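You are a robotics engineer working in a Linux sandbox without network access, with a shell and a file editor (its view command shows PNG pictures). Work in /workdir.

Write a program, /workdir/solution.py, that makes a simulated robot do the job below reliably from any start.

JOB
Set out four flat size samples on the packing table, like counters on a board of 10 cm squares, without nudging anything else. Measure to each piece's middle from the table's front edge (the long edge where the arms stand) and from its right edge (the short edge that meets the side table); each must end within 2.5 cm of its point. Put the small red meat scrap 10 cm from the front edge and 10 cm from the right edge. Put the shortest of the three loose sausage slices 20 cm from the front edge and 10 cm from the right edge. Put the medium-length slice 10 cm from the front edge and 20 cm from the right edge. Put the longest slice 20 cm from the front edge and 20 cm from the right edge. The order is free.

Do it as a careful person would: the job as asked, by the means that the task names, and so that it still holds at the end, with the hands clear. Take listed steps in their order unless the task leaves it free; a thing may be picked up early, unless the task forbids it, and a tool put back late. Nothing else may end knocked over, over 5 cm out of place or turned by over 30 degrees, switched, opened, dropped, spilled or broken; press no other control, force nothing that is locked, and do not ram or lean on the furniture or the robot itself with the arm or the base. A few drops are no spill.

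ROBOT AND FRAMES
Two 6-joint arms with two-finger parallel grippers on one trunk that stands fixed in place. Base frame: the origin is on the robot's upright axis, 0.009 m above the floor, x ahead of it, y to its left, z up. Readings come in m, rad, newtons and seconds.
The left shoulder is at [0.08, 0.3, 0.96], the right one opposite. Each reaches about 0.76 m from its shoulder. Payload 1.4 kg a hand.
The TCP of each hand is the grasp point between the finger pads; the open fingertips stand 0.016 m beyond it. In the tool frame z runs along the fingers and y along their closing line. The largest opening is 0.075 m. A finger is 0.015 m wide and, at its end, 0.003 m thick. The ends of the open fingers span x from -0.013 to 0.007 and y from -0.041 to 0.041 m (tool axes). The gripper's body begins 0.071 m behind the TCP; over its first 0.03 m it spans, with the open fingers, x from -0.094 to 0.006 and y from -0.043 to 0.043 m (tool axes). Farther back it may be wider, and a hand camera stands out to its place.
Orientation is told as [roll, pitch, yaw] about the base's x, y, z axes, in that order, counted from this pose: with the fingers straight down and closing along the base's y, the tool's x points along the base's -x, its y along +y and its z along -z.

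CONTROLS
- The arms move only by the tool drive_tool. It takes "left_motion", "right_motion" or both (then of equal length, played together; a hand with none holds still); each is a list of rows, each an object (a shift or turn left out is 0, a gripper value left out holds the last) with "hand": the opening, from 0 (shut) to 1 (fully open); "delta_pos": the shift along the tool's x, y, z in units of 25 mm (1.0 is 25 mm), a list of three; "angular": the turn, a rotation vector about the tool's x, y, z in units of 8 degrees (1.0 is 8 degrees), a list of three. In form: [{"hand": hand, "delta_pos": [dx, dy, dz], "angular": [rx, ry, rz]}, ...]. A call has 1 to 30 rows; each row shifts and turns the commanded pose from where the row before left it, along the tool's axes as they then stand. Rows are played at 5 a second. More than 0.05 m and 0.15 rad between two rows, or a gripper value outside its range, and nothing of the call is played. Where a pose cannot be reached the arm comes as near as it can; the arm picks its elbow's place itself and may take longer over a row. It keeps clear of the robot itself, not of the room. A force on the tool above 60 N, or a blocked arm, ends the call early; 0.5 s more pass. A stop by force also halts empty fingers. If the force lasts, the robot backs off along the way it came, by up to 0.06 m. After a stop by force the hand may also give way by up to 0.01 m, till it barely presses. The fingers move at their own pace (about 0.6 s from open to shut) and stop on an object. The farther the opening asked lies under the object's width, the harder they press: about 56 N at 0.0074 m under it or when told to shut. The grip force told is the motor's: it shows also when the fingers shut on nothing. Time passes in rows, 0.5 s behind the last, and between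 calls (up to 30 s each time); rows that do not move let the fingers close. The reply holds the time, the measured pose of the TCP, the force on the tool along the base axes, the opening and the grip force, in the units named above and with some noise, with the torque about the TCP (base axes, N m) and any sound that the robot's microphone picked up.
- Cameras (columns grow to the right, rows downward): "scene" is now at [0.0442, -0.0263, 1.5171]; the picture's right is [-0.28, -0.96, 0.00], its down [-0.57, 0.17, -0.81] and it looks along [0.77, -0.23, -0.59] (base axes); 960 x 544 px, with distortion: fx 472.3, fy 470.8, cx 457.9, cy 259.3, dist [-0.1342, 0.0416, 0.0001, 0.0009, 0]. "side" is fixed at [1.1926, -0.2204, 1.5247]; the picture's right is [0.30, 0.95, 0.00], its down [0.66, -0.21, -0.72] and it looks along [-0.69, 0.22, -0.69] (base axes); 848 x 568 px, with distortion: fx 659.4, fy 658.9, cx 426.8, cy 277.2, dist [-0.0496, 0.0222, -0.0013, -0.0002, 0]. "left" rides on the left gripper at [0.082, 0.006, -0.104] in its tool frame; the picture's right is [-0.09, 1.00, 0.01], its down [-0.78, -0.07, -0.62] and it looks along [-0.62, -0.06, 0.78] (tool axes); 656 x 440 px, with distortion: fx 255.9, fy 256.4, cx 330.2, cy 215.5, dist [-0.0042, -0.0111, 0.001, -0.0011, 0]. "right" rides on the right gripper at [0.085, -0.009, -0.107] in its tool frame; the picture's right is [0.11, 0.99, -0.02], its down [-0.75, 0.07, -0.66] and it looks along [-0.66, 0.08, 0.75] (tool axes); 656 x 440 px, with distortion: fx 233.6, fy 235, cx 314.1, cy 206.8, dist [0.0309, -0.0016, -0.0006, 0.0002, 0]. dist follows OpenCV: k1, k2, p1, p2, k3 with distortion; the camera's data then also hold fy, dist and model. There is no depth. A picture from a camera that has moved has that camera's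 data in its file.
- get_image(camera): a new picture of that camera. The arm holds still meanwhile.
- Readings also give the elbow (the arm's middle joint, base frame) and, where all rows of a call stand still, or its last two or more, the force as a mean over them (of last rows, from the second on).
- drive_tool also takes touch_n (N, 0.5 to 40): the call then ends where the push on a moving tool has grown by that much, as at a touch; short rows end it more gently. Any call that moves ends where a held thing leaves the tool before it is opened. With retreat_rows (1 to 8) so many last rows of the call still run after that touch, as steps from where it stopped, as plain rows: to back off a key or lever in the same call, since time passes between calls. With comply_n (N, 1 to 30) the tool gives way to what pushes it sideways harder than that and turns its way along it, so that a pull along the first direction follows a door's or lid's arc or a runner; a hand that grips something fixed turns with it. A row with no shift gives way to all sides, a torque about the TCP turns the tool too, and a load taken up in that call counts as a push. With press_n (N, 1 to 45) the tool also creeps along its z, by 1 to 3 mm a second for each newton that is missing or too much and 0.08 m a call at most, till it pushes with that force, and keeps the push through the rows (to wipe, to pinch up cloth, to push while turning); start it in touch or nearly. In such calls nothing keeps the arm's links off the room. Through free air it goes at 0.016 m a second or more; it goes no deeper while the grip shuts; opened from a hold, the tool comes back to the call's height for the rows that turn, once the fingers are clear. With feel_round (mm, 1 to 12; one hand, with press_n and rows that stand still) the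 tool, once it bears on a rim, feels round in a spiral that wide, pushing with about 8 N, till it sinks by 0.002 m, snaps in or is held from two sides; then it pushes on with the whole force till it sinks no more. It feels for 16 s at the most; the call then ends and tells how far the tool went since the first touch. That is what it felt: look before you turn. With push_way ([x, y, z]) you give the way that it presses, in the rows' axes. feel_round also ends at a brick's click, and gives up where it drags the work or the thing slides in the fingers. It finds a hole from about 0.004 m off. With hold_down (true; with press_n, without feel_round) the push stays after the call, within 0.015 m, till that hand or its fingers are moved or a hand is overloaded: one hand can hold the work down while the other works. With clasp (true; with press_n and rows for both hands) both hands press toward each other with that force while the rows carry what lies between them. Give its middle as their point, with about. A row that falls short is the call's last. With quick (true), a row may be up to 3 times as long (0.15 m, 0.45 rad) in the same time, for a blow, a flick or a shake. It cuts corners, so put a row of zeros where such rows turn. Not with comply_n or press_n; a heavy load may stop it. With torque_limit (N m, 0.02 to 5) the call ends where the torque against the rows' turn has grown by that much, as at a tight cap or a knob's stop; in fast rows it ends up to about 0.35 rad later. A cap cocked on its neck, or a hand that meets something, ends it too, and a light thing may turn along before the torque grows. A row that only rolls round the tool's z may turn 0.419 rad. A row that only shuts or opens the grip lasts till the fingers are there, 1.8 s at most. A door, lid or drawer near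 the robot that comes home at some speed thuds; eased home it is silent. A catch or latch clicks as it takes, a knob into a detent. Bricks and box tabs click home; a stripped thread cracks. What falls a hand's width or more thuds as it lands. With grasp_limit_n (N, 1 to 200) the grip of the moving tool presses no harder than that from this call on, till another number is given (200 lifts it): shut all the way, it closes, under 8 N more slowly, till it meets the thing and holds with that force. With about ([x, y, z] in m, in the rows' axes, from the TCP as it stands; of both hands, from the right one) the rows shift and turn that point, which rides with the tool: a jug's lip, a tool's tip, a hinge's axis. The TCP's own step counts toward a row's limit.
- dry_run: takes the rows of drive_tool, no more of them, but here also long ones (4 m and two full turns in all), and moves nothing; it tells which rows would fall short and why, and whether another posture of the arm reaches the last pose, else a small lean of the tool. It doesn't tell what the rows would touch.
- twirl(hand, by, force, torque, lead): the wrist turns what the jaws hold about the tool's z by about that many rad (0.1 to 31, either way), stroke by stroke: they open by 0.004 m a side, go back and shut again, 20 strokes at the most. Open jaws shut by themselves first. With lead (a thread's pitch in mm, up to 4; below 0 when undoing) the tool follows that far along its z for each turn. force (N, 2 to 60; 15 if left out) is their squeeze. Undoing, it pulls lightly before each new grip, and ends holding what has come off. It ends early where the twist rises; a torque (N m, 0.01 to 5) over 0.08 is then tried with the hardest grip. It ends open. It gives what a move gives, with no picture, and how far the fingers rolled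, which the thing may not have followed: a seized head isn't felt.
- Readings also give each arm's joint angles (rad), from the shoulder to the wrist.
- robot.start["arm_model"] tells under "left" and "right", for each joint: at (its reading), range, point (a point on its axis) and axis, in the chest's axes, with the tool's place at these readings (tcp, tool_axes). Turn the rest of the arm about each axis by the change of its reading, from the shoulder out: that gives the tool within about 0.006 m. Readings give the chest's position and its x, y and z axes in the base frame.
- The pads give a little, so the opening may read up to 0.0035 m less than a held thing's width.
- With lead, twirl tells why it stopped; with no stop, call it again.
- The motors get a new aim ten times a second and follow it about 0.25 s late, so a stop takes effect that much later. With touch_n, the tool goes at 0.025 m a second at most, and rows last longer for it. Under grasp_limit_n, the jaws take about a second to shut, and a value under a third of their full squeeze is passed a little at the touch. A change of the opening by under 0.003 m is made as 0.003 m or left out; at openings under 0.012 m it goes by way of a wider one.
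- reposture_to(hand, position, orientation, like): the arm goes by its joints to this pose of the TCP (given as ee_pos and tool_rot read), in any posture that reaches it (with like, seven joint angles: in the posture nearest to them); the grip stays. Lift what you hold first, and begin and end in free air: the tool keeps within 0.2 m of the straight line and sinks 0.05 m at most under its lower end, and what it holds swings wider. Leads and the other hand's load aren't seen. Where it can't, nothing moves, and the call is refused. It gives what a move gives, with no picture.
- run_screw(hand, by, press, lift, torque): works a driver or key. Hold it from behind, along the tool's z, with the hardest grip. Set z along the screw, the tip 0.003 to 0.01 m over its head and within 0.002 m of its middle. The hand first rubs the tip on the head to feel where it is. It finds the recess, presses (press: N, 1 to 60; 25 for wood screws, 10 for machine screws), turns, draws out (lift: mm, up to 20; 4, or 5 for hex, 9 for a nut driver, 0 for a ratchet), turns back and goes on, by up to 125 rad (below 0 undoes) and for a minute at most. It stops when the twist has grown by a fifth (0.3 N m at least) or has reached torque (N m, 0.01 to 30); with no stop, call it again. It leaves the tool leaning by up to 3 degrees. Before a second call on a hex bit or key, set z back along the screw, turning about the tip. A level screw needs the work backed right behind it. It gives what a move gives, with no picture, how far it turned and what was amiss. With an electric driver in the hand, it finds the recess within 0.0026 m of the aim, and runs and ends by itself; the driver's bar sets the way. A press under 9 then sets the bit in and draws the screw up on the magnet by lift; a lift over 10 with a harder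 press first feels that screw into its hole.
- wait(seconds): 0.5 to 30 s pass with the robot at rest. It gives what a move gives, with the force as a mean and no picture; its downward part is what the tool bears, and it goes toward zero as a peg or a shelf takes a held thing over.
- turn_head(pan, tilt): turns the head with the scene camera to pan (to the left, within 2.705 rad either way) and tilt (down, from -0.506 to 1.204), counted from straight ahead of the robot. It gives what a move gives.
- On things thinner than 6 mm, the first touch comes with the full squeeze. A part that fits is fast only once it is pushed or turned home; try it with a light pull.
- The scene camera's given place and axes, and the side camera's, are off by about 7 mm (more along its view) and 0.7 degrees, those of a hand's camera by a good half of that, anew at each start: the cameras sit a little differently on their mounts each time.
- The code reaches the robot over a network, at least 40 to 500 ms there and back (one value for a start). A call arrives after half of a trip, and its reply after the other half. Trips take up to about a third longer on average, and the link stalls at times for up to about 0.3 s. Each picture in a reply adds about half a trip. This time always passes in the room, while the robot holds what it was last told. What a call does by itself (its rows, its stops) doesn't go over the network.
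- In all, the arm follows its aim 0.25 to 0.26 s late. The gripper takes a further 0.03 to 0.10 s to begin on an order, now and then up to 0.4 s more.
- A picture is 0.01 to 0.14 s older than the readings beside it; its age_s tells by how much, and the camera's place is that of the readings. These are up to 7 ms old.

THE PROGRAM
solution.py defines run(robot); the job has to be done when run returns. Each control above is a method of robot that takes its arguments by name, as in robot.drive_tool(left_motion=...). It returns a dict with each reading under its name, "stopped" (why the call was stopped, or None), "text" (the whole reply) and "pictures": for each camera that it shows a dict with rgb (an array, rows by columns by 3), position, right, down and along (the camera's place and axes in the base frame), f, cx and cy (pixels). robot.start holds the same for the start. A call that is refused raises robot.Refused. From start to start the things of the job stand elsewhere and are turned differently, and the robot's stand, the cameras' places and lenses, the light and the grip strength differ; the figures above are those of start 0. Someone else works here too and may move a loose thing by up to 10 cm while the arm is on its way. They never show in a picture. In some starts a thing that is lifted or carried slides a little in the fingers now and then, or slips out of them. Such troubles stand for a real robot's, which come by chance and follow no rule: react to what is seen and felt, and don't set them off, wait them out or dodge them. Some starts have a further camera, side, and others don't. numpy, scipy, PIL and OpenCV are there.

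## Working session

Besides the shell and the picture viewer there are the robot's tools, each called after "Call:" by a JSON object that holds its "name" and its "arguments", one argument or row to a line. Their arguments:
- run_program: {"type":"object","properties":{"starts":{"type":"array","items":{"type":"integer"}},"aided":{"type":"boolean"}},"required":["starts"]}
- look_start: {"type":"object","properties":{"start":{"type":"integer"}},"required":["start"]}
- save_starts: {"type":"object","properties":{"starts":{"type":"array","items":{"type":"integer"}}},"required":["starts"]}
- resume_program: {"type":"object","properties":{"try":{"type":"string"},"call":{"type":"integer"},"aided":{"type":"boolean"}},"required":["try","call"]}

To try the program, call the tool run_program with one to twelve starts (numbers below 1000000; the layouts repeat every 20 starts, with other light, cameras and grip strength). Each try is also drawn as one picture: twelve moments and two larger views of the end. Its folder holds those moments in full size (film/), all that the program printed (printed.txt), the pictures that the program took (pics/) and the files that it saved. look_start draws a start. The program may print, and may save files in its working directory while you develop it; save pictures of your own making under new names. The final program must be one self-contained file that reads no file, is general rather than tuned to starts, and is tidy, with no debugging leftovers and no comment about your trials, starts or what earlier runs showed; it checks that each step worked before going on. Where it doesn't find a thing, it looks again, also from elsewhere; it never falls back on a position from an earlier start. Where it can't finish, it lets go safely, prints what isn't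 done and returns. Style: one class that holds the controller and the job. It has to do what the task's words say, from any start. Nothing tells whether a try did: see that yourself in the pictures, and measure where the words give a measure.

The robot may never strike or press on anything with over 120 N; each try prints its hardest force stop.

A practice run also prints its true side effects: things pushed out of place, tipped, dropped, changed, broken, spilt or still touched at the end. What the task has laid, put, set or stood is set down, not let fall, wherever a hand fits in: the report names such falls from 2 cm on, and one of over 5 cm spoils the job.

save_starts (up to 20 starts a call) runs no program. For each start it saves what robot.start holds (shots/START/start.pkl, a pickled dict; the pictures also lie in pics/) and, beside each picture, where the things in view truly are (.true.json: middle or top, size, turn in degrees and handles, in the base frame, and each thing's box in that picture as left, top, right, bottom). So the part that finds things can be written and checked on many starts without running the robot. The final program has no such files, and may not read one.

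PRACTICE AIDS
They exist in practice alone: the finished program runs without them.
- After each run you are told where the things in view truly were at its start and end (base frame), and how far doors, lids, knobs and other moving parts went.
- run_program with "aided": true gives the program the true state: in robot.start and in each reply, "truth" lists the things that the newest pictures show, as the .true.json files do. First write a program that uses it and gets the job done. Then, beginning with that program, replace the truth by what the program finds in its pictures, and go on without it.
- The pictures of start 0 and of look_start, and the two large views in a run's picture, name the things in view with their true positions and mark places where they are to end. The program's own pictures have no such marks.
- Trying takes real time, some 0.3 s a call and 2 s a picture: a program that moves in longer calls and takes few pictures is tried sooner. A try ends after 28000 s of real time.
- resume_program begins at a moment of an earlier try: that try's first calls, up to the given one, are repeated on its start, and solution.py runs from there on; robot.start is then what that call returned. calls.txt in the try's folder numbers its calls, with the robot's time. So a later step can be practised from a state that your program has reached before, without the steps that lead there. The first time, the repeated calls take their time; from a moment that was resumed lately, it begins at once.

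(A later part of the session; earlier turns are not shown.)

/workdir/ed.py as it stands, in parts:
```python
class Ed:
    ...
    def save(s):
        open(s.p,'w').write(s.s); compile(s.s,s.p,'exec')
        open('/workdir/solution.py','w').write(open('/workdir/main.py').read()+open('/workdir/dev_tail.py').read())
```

```bash
cd /workdir && sed -n 470,915p solution.py
```

```text
def find_fingertip(view, light, side):
    """Where the dark finger at this y ends, as seen on the plane of its flat face; or None."""
    zs, ys = np.arange(-0.015, 0.05, 0.00025), np.arange(-0.02, 0.02, 0.00025)
    origin = np.array([TIP[0], side, 0])
    patch = sample(view, light, grid(origin, np.eye(3)[:, [2, 1]], zs, ys))
    for contrast in (0.7, 0.55, 0.4, 0.28):
        labels, _ = ndimage.label(patch < np.nanpercentile(patch[:20], 10) + contrast)
        rows, columns = np.nonzero(labels == np.bincount(labels[:20].ravel())[1:].argmax() + 1)
        end, neck = rows > rows.max() - 10, rows > rows.max() - 45
        if 50 < rows.max() < len(zs) - 10 and np.ptp(ys[columns[end]]) < 0.006 and np.ptp(ys[columns[neck]]) < 0.013:
            return origin + [0, ys[columns[end]].mean(), zs[rows.max()]]
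    return None


def find_camera_offset(view, opening):
    """How far a hand's camera sits off its given place (tool frame), by the fingertips; or None."""
    light = np.log(view.rgb.mean(2, dtype=np.float32) + 10)
    span = opening + 0.003
    tips = [find_fingertip(view, light, side * span / 2) for side in (-1, 1)]
    if any(tip is None for tip in tips):
        return None
    apart = tips[1] - tips[0]
    if abs(apart[2]) > 0.003 or abs(span / apart[1] - 1) > 0.2:
        return None
    return TIP - view.place - span / apart[1] * (np.mean(tips, 0) - view.place)


# ---------------------------------------------------------------- the job

class SampleLayout:
    """Controller for both arms and the job itself."""

    def __init__(self, robot):
        self.robot = robot
        self.reading = robot.start
        self.chest = np.array(robot.start["chest position"])
        self.arms = {}
        for hand in HANDS:
            camera = as_view(robot.start["pictures"][hand])
            reframe(camera, *read_pose(self.reading, hand))
            offset = find_camera_offset(camera, robot.start[f"{hand}_width"])
            self.arms[hand] = SimpleNamespace(
                model=robot.start["arm_model"][hand],
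                command=read_pose(self.reading, hand),   # the pose last sent to the arm
                bend=np.zeros(7),               # true joint angles less read ones
                bend_doubt=np.diag(PLAY ** 2),  # their covariance
                shift=np.zeros(3),              # true place less reckoned place, table frame
                doubt=FIRST_DOUBT,              # how far the shift may be off
                attitude=None,                  # the true tool axes last asked for
                housing=camera.place - 0.014 * camera.axes[:, 2],
                camera_offsets=[] if offset is None else [offset],
                sightings=[], low=False, pinched=None)
        self.corner, self.axes = np.zeros(3), np.eye(3)
        self.head = None
        self.pieces = {}
        self.sizes = {}
        self.clutter = None
        self.scrap_flat = True
        self.failed_yaws = {name: [] for name in GOALS}

    # ------------------------------------------------------------ the whole job

    def run(self):
        tries = dict.fromkeys(GOALS, 0)
        try:
            for hand in HANDS:
                self.park(hand)
            self.survey()
            while sum(tries.values()) < MOST_MOVES and (move := self.next_move(tries)):
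                name, spot, grip = move
                try:
                    self.pick(self.pieces[name], spot, grip, tries[name])
                    self.place(self.pieces[name], spot, grip)
                except (Setback, self.robot.Refused) as setback:
                    print(f"Setback with the {name}: {setback}.")
                    self.failed_yaws[name].append(grip.yaw)
                tries[name] += 1
                self.withdraw(grip.hand)
                self.survey()
        except (Setback, self.robot.Refused) as setback:
            print(f"Stopped: {setback}.")
        self.report()

    def miss(self, name):
        return np.linalg.norm(self.pieces[name].at[:2] - GOALS[name])

    def report(self):
        for name in GOALS:
            if name not in self.pieces:
                print(f"Not done: the {name} was not found.")
            elif self.miss(name) > ALLOWED_MISS:
                print(f"Not done: the {name} lies {100 * self.miss(name):.1f} cm from its point.")
            elif name == SCRAP and not self.scrap_flat:
                print(f"Not done: the {name} is at its point but may stand on its edge.")
            else:
                print(f"The {name} lies {100 * self.miss(name):.1f} cm from its point.")

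    def next_move(self, tries):
        """The piece to move next, where to and with which grip; None if there is nothing to do."""
        due = [name for name in GOALS if name in self.pieces
               and (self.miss(name) > min(AIMED_MISS + 0.001 * tries[name], ALLOWED_MISS)
                    or name == SCRAP and not self.scrap_flat and tries[name] < 8)]

        def blocked(name):
            others = [self.pieces[other] for other in due if other != name]
            goal, size = np.r_[GOALS[name], 0], self.pieces[name].length
            return any(np.linalg.norm(border(other, other.at, other.heading) - goal, axis=1).min() < 0.3 * size + 0.01
                       or np.linalg.norm(other.at - goal) < 0.03 for other in others)

        for name in sorted(due, key=lambda name: (blocked(name), tries[name] // 6)):
            piece = self.pieces[name]
            spots = [] if blocked(name) else [np.r_[GOALS[name], 0]]
            for spot in spots + self.waiting_spots(piece):
                grip = self.plan_grip(piece, spot, HANDS)
                if grip is not None:
                    return name, spot, grip
        return None

    # ------------------------------------------------------------ picking and placing

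    def pick(self, piece, spot, grip, tries):
        self.straddle(piece, spot, grip)
        self.arms[grip.hand].pinched = piece
        if piece.firm:
            self.pinch_scrap(piece, grip)
        else:
            self.pinch_slice(piece, grip, tries)

    def straddle(self, piece, spot, grip):
        """Sets the open fingertips on the table on either side of the piece's middle."""
        hand = grip.hand
        arm = self.arms[hand]
        arm.sightings = []
        lookout = self.lookout(piece, grip, 0.075)
        self.reach_out(hand, lookout, grip.tool, max(grip.opening, 0.05))
        if not self.sight(hand, piece, needed=False):
            self.glide(hand, lookout + 0.035 * grip.tool[:, 1], grip.tool)
            self.sight(hand, piece, needed=True)
        better = self.plan_grip(piece, spot, [hand])
        if better is None:
            raise Setback("it is out of reach")
        vars(grip).update(vars(better))
        arm.low = True
        self.glide(hand, self.lookout(piece, grip, 0.04), grip.tool, grip.opening)
        self.sight(hand, piece, needed=not piece.firm)      # glare or a rim may hide the small scrap
        for _ in range(4):
            self.settle(hand, grip.tip + 0.02 * UP, grip.tool)
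            self.touch_down(hand, grip.tip, grip.tool)
            self.sight(hand, piece, needed=not piece.firm, touching=True)
            off = (self.tip_pose(hand)[0] - grip.tip) @ turn(grip.yaw * UP)
            if abs(off[0]) < 0.002 + 0.08 * piece.length and abs(off[1]) < grip.margin - 0.002:
                grip.offset = (piece.at - self.tip_pose(hand)[0]) @ turn(grip.yaw * UP) * [1, 0, 0]
                self.glide(hand, grip.tip - 0.006 * UP, grip.tool, free=False)
                return
            self.rise(hand, 0.018)
        raise Setback("the fingers did not come down round it")

    def pinch_slice(self, piece, grip, tries):
        """Closes the jaws a little way into a soft slice."""
        hand = grip.hand
        waist = piece.width * np.sqrt(1 - (2 * grip.off_middle / piece.length) ** 2)
        opening = PINCHES[min(tries, len(PINCHES) - 1)] * waist
        self.jaws(hand, piece.width + 0.012, piece.width, opening)
        if self.reading[f"{hand}_width"] < opening - 0.001:     # jaws that overshot must not open again
            self.jaws(hand, self.reading[f"{hand}_width"])

    def pinch_scrap(self, piece, grip):
        """Closes the jaws a little farther each time, until they hold the firm scrap lightly."""
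        hand = grip.hand
        self.scrap_flat = False
        lengthwise = abs(np.sin(grip.askew)) > 0.7
        span = extent(piece, grip.yaw + np.pi / 2)
        self.jaws(hand, span + 0.009)
        opening = min(0.92 * piece.width, 0.0083) + (0 if lengthwise else 2 * (span - piece.width))
        for _ in range(12):
            self.jaws(hand, opening + 0.007, opening, force=GRIP_FORCE if lengthwise else 200)
            force = self.reading[f"{hand}_finger_force"]
            if GRIP_FORCE / 2 < force < 2.4 * GRIP_FORCE:
                self.glide(hand, grip.tip + 0.006 * UP, grip.tool)      # rubbing on the table also reads as force
                if self.reading[f"{hand}_finger_force"] > GRIP_FORCE / 2:
                    return
                self.jaws(hand, max(span, self.reading[f"{hand}_width"]) + 0.01)
                self.glide(hand, grip.tip - 0.007 * UP, grip.tool, stride=0.005, free=False)
            opening += 0.0003 if force >= 2.4 * GRIP_FORCE else -0.0011
            if opening < 0.0025:
                break
        raise Setback("the fingers found no hold on it")

    def place(self, piece, spot, grip):
        """Carries the held piece low to its spot, sets it on the table and lets go."""
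        hand = grip.hand
        release = self.plan_release(piece, spot, grip)
        height = self.carrying_height(piece, grip, release)
        self.rise(hand, 0.014)
        self.check_hold(piece, grip)
        self.rise(hand, height)
        self.glide(hand, release.tip + height * UP, release.tool, stride=0.012)
        self.check_hold(piece, grip)
        self.settle(hand, release.tip + 0.014 * UP, release.tool)
        self.touch_down(hand, release.tip, release.tool)
        width = self.reading[f"{hand}_width"]
        self.let_go(hand)
        if piece.firm:
            self.scrap_flat = FLAT_GRIP[0] <= width <= FLAT_GRIP[1]
            if width < FLAT_GRIP[0]:    # it stands on its edge: a finger brushes it over
                self.glide(hand, release.tip + 0.012 * UP + 0.022 * release.tool[:, 1], release.tool, stride=0.004)
        self.lift_off(hand)
        self.check_release(piece, spot, hand)

    def let_go(self, hand):
        """Opens the jaws gently, wider than the piece that they pinch."""
        arm, width = self.arms[hand], self.reading[f"{hand}_width"]
        self.jaws(hand, width + 0.005, max(width, arm.pinched.width) + 0.013)
        arm.pinched = None

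    def lift_off(self, hand):
        """Takes the open fingers straight up, slowly until they are clear of the pieces."""
        for height, stride in ((0.03, 0.006), (0.075, 0.025)):
            with suppress(Setback):
                self.rise(hand, height, stride)
        self.arms[hand].low = False

    def withdraw(self, hand):
        """Sets down whatever the hand may still hold, lifts it off the table and parks it."""
        arm = self.arms[hand]
        if arm.pinched:
            with suppress(Setback):
                self.touch_down(hand, self.tip_pose(hand)[0] * [1, 1, 0], arm.attitude)
            self.let_go(hand)
        if arm.low:
            self.lift_off(hand)
        self.park(hand)

    # ------------------------------------------------------------ planning

    def obstacles(self, moved):
        """Height and distance map of everything that the hand has to keep off."""
        def layer(height, mask):
            outside, inside = (cv2.distanceTransform(part.astype(np.uint8), cv2.DIST_L2, 5) for part in (~mask, mask))
            return height, (outside - inside).clip(-500, 500) * PLAN_STEP

        x, y = np.meshgrid(PLAN_SPAN, PLAN_SPAN, indexing="ij")
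        others = oval_mask([piece for piece in self.pieces.values() if piece is not moved], PLAN_SPAN)
        depth = ndimage.distance_transform_edt(self.clutter) * PLAN_STEP
        rim = (x > -0.008) & (np.minimum(x, y) < RIM_WIDTH / 2)
        return [layer(PIECE_HEIGHT, others), layer(RIM_HEIGHT, rim), layer(0.018, self.clutter),
                layer(0.045, depth > 0.04), layer(0.1, (y < -0.04) & (x > 0))]

    def hand_clearance(self, hand, obstacles, tips, tools, openings):
        """For each pose, how far the fingers and body, and how far the camera, stay from obstacles."""
        shut, spread = (np.vstack(hand_parts(opening)) for opening in (0.0, 1.0))
        points = shut - TIP + np.reshape(openings, (-1, 1, 1)) * (spread - shut)
        points = tips[:, None] + points @ tools.transpose(0, 2, 1)
        housing = tips + tools @ (self.arms[hand].housing - TIP)
        return (clearance(obstacles, points).min(1),
                np.minimum(clearance(obstacles, housing), housing[:, 2]) - 0.018)

    def crowding(self, hand, obstacles, tips, tools, openings):
        """A cost for poses that bring the hand near obstacles; infinite where it would hit one."""
        fingers, camera = self.hand_clearance(hand, obstacles, tips, tools, openings)
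        cost = 6 * shortfall(fingers, 0.016) + 6 * shortfall(camera, 0.02)
        return np.where((fingers > -0.003) & (camera > 0), cost, np.inf)

    def reachable(self, hand, tips, tools, spare=0.08):
        return self.joints_for(hand, tips, tools, spare)[1]

    def plan_grip(self, piece, spot, hands, off_share=OFF_MIDDLE[0]):
        """The best way to pinch the piece such that the same hand and tilt can lay it on the spot.

        A slice is taken just short of its middle, so that its near end does not droop and dig in,
        and nearer that end if it is out of reach otherwise. Where the jaws cannot stand square to
        the scrap they stand off to one side, so that a finger rakes it straight.
        """
        off_middle = 0 if piece.firm else off_share * piece.length
        obstacles = self.obstacles(piece)
        yaw, tilt = (part.ravel() for part in np.meshgrid(YAWS, TILTS))
        tools = attitude(yaw, tilt)
        askew = (piece.heading - yaw + np.pi / 2) % np.pi - np.pi / 2
        slant = tilt / np.radians(42)
        pad = np.interp(np.degrees(tilt), (0, 20, 35), (0.0046, 0.0023, -0.0025 if piece.firm else 0.0005))
        behind = pad[:, None] * level_way(yaw) + off_middle * level_way(yaw + askew)
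        span = extent(piece, yaw + np.pi / 2)
        awkward = 2.5 * np.sin(askew) ** 2 + slant ** 4 + 0.3 * shortfall(slant, 0.15) + 0.1 * yaw ** 2
        if piece.firm:      # tilted fingers meet it only with a narrow corner and may squeeze it out ahead
            awkward += (3 * np.sin(askew) ** 4 + 3 * slant ** 3 + (1 + 3 * slant) * np.sin(2 * askew) ** 4
                        + 6 * slant * shortfall(clearance(obstacles, piece.at + 0.02 * level_way(yaw)), 0.045))
        for failed in self.failed_yaws[piece.name][1:]:
            awkward += 1.5 * np.exp(-((yaw - failed) / 0.3) ** 2)
        best = None
        for hand in hands:
            usable = self.reachable(hand, piece.at - behind + 0.022 * UP, tools)
            if not usable.any():
                continue
            landing = np.where(self.reachable(hand, spot - behind + 0.022 * UP, tools),
                               self.crowding(hand, obstacles, spot - behind, tools, piece.width + 0.016), np.inf)
            landing = np.repeat(landing.reshape(len(TILTS), -1).min(1), len(YAWS))
            for wanted, rake in product((0.013, 0.009, 0.006), (0, RAKE, -RAKE) if piece.firm else (0,)):
                tips = piece.at - behind + rake * tools[:, :, 1]
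                opening = np.minimum(span + 2 * (wanted + abs(rake)), OPENING)
                margin = (opening - span) / 2 - abs(rake)
                closing = [self.crowding(hand, obstacles, tips, tools, part) for part in np.linspace(span, opening, 5)]
                cost = (np.max(closing, 0) + landing + 4 * shortfall(margin, 0.013) + awkward
                        + (0.4 if rake else 6 * piece.firm * np.sin(askew) ** 2))
                cost[~usable | (margin < 0.004)] = np.inf
                i = cost.argmin()
                if cost[i] < (np.inf if best is None else best.cost):
                    best = SimpleNamespace(
                        cost=cost[i], hand=hand, yaw=yaw[i], tilt=tilt[i], tool=tools[i], tip=tips[i],
                        opening=opening[i], askew=askew[i], margin=margin[i], off_middle=off_middle)
        if best is None and not piece.firm and off_share < OFF_MIDDLE[1]:
            return self.plan_grip(piece, spot, hands, OFF_MIDDLE[1])
        return best

    def lookout(self, piece, grip, height):
        """A place at this height from which the hand sees all of the piece, as far as there is room."""
        ahead = np.array([-0.8 * height, -0.4 * height, 0, 0.02, 0.04])
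        places = grip.tip + height * UP + ahead[:, None] * level_way(grip.yaw)
        tools = np.tile(grip.tool, (len(places), 1, 1))
        room = np.min(self.hand_clearance(grip.hand, self.obstacles(piece), places, tools, OPENING), 0)
        in_view = [open_ground(piece, eye) for eye in places + grip.tool @ (self.arms[grip.hand].housing - TIP)]
        return places[(2 * np.minimum(room, 0.015) + np.minimum(in_view, 0.016)).argmax()]

    def plan_release(self, piece, spot, grip):
        """The hand's pose that lays the held piece on the spot, turned to leave room all round."""
        hand = grip.hand
        obstacles = self.obstacles(piece)
        now = self.hand_yaw(hand)
        yaw = now + np.radians(np.arange(-120, 121, 4.0))
        tools = attitude(yaw, np.full_like(yaw, grip.tilt))
        tips = spot - turn(yaw[:, None] * UP) @ grip.offset
        outline = border(piece, spot, yaw + grip.askew / 2)
        cost = (self.crowding(hand, obstacles, tips, tools, self.reading[f"{hand}_width"] + 0.016)
                + 6 * shortfall(clearance(obstacles, outline).min(1), 0.025) + 0.5 * (yaw - now) ** 2)
        for name, other in self.pieces.items():
            if other is not piece and self.miss(name) > ALLOWED_MISS:
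                apart = np.linalg.norm(outline - np.r_[GOALS[name], 0], axis=2).min(1)
                cost += 3 * shortfall(apart - other.length / 2, 0.025)
        cost[~self.reachable(hand, tips + 0.018 * UP, tools, spare=0.06)] = np.inf
        i = cost.argmin()
        if not np.isfinite(cost[i]):
            raise Setback("the hand cannot lay it there")
        return SimpleNamespace(tip=tips[i], tool=tools[i], yaw=yaw[i])

    def carrying_height(self, piece, grip, release):
        """The lowest height at which the hand and the piece clear everything on their way."""
        obstacles = self.obstacles(piece)
        share = np.linspace(0, 1, 25)
        start = self.tip_pose(grip.hand)[0] * [1, 1, 0]
        yaw = self.hand_yaw(grip.hand) + share * (release.yaw - self.hand_yaw(grip.hand))
        tools = attitude(yaw, np.full_like(yaw, grip.tilt))
        for height in np.arange(0.016, 0.045, 0.004):
            tips = start + share[:, None] * (release.tip - start) + height * UP
            outline = border(piece, tips + turn(yaw[:, None] * UP) @ grip.offset, yaw + grip.askew / 2)
            room = self.hand_clearance(grip.hand, obstacles, tips, tools, self.reading[f"{grip.hand}_width"])
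            if min(np.min(room), clearance(obstacles, outline).min()) > 0.011:
                break
        return height

    def waiting_spots(self, piece):
        """Free places for a piece that cannot go to its point in one move."""
        x, y = np.meshgrid(np.arange(0.06, 0.25, 0.02), np.arange(0.05, 0.3, 0.02))
        spots = np.c_[x.ravel(), y.ravel(), np.zeros(x.size)]
        cost = 6 * shortfall(clearance(self.obstacles(piece), spots), piece.length / 2 + 0.02)
        for name, other in self.pieces.items():
            if other is not piece:
                apart = np.linalg.norm(spots[:, :2] - GOALS[name], axis=1)
                cost += 3 * shortfall(apart, (piece.length + other.length) / 2)
        cost[np.linalg.norm(spots - piece.at, axis=1) < 0.04] = np.inf
        return list(spots[np.argsort(cost)[:3]])

    # ------------------------------------------------------------ seeing with the head

    def head_view(self, pan, tilt):
        if self.head is None or np.abs(np.subtract(self.head, (pan, tilt))).max() > 0.05:
            self.head = (float(pan), float(min(tilt, 1.15)))
            self.reading = self.robot.turn_head(pan=self.head[0], tilt=self.head[1])
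            self.reading = self.robot.wait(seconds=0.5)
        view = as_view(self.robot.get_image(camera="scene")["pictures"]["scene"])
        level(view)
        return view

    def look_at_corner(self, aside):
        """A head picture of the work area, in the table frame, which it sets anew; or None."""
        if self.clutter is None:
            for pan, tilt in ((0, 0.9), (-0.45, 0.85), (0.45, 0.85)):
                frame = find_corner(self.head_view(pan + aside[0], tilt + aside[1]), BENCH_HEIGHT)
                if frame is not None:
                    self.corner, self.axes = frame
                    break
            else:
                return None
        x, y, z = self.corner + self.axes @ [0.18, 0.15, 0] - [0.03, 0, 1.5]
        view = self.head_view(np.arctan2(y, x) + aside[0], np.arctan2(-z, np.hypot(x, y)) + aside[1])
        frame = find_corner(view, BENCH_HEIGHT)
        if frame is None:
            return None
        self.corner, self.axes = frame
        reframe(view, *frame)
        return view

    def look_from_above(self, place):
        """A picture from the nearer hand held high over this place; or None."""
        if self.clutter is None:
            return None
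        hand = "left" if (self.corner + self.axes @ place)[1] > 0 else "right"
        self.reach_out(hand, place + 0.13 * UP, attitude(0.0, np.radians(-10)), OPENING)
        view = self.hand_view(hand)
        self.park(hand)
        return view

    def survey(self):
        """Maps the table with the arms parked; looks again from elsewhere for what is missing."""
        self.pieces = {}
        for aside in ((0, 0), (0.3, 0.15), (-0.3, -0.15)):
            if certainty(self.pieces) < 1 and (view := self.look_at_corner(aside)):
                found, clutter = self.find_pieces(view)
                if certainty(found) >= certainty(self.pieces):
                    self.pieces, self.clutter = found, clutter
        for place in np.array([[0.07, 0.09, 0], [0.07, 0.28, 0]]):
            if certainty(self.pieces) < 1 and (view := self.look_from_above(place)):
                for name, piece in self.find_pieces(view)[0].items():
                    if all(np.linalg.norm(piece.at - other.at) > other.width / 2 for other in self.pieces.values()):
                        self.pieces = max(self.pieces, {**self.pieces, name: piece}, key=certainty)

    def find_pieces(self, view):
        """The loose pieces by name, and the map of all else. Patches are cut up only while a piece is missing."""
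        found = {}
        for least in REDNESS:
            patches = sorted(red_patches(view, 0.4 * PIECE_HEIGHT, least), key=lambda patch: -patch.bulge)
            patches = [patch for patch in patches if patch.at[:2].min() > 0]
            covered = ndimage.binary_erosion(find_clutter(view, patches), iterations=3)
            patches = [p for p in patches if not covered[tuple(((p.at[:2] - PLAN_SPAN[0]) / PLAN_STEP).astype(int))]]
            for count in range(len(patches) + 1):
                cut_up = [part for patch in patches[:count] for part in patch.parts] + patches[count:]
                found = max(found, self.name_pieces(cut_up), key=certainty)
            if certainty(found) == 1:
                break
        if not self.sizes and all(name in found for name in SLICES):
            self.sizes = {name: found[name].area for name in SLICES}
        for name, piece in found.items():
            piece.name, piece.firm = name, name == SCRAP
        return found, find_clutter(view, found.values())

    def name_pieces(self, patches):
        """Names the slices by their lengths at first sight, and by their sizes from then on."""
```

```bash
cd /workdir && python - <<'EOF'
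from PIL import Image
fs=[['runs/041_start138/pics/%s_right.png'%n for n in ('066','072','077')],['runs/040_start120/pics/%s_right.png'%n for n in ('079','086','091')]]
W,H=420,330
o=Image.new('RGB',(3*W,2*H))
for r,row in enumerate(fs):
    for c,f in enumerate(row):
        o.paste(Image.open(f).crop((118,20,118+W,20+H)),(c*W,r*H))
o.save('retry_views.png')
EOF
```

```text
(no output)
```

View /workdir/retry_views.png

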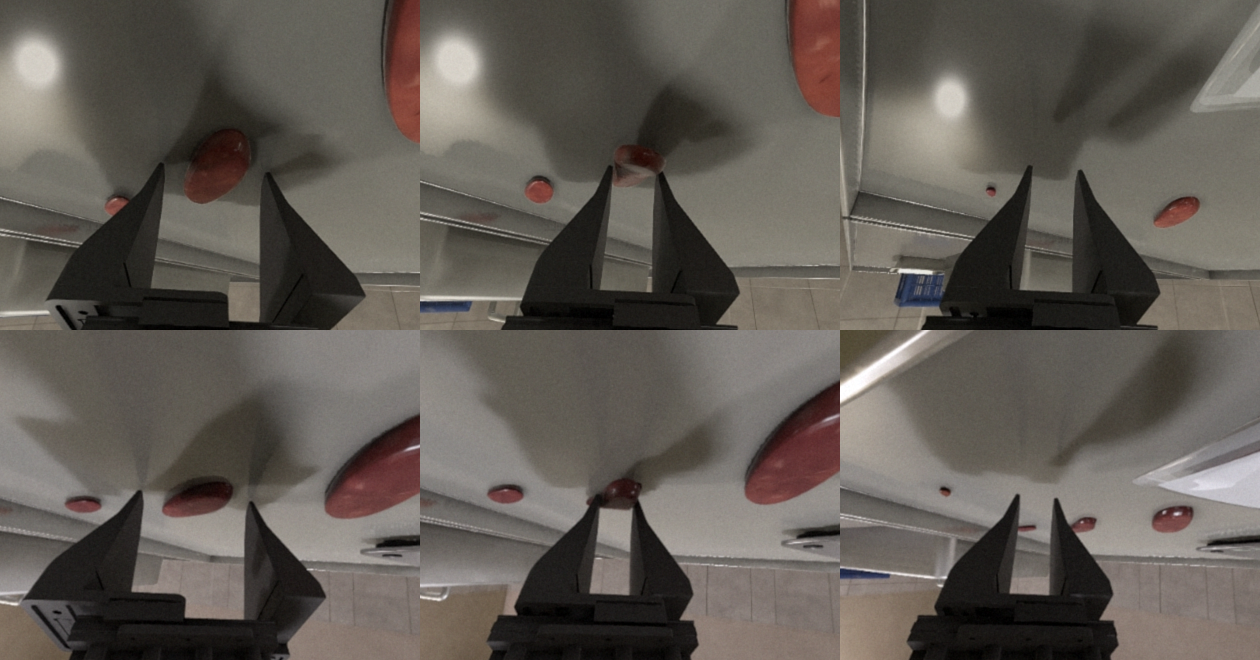

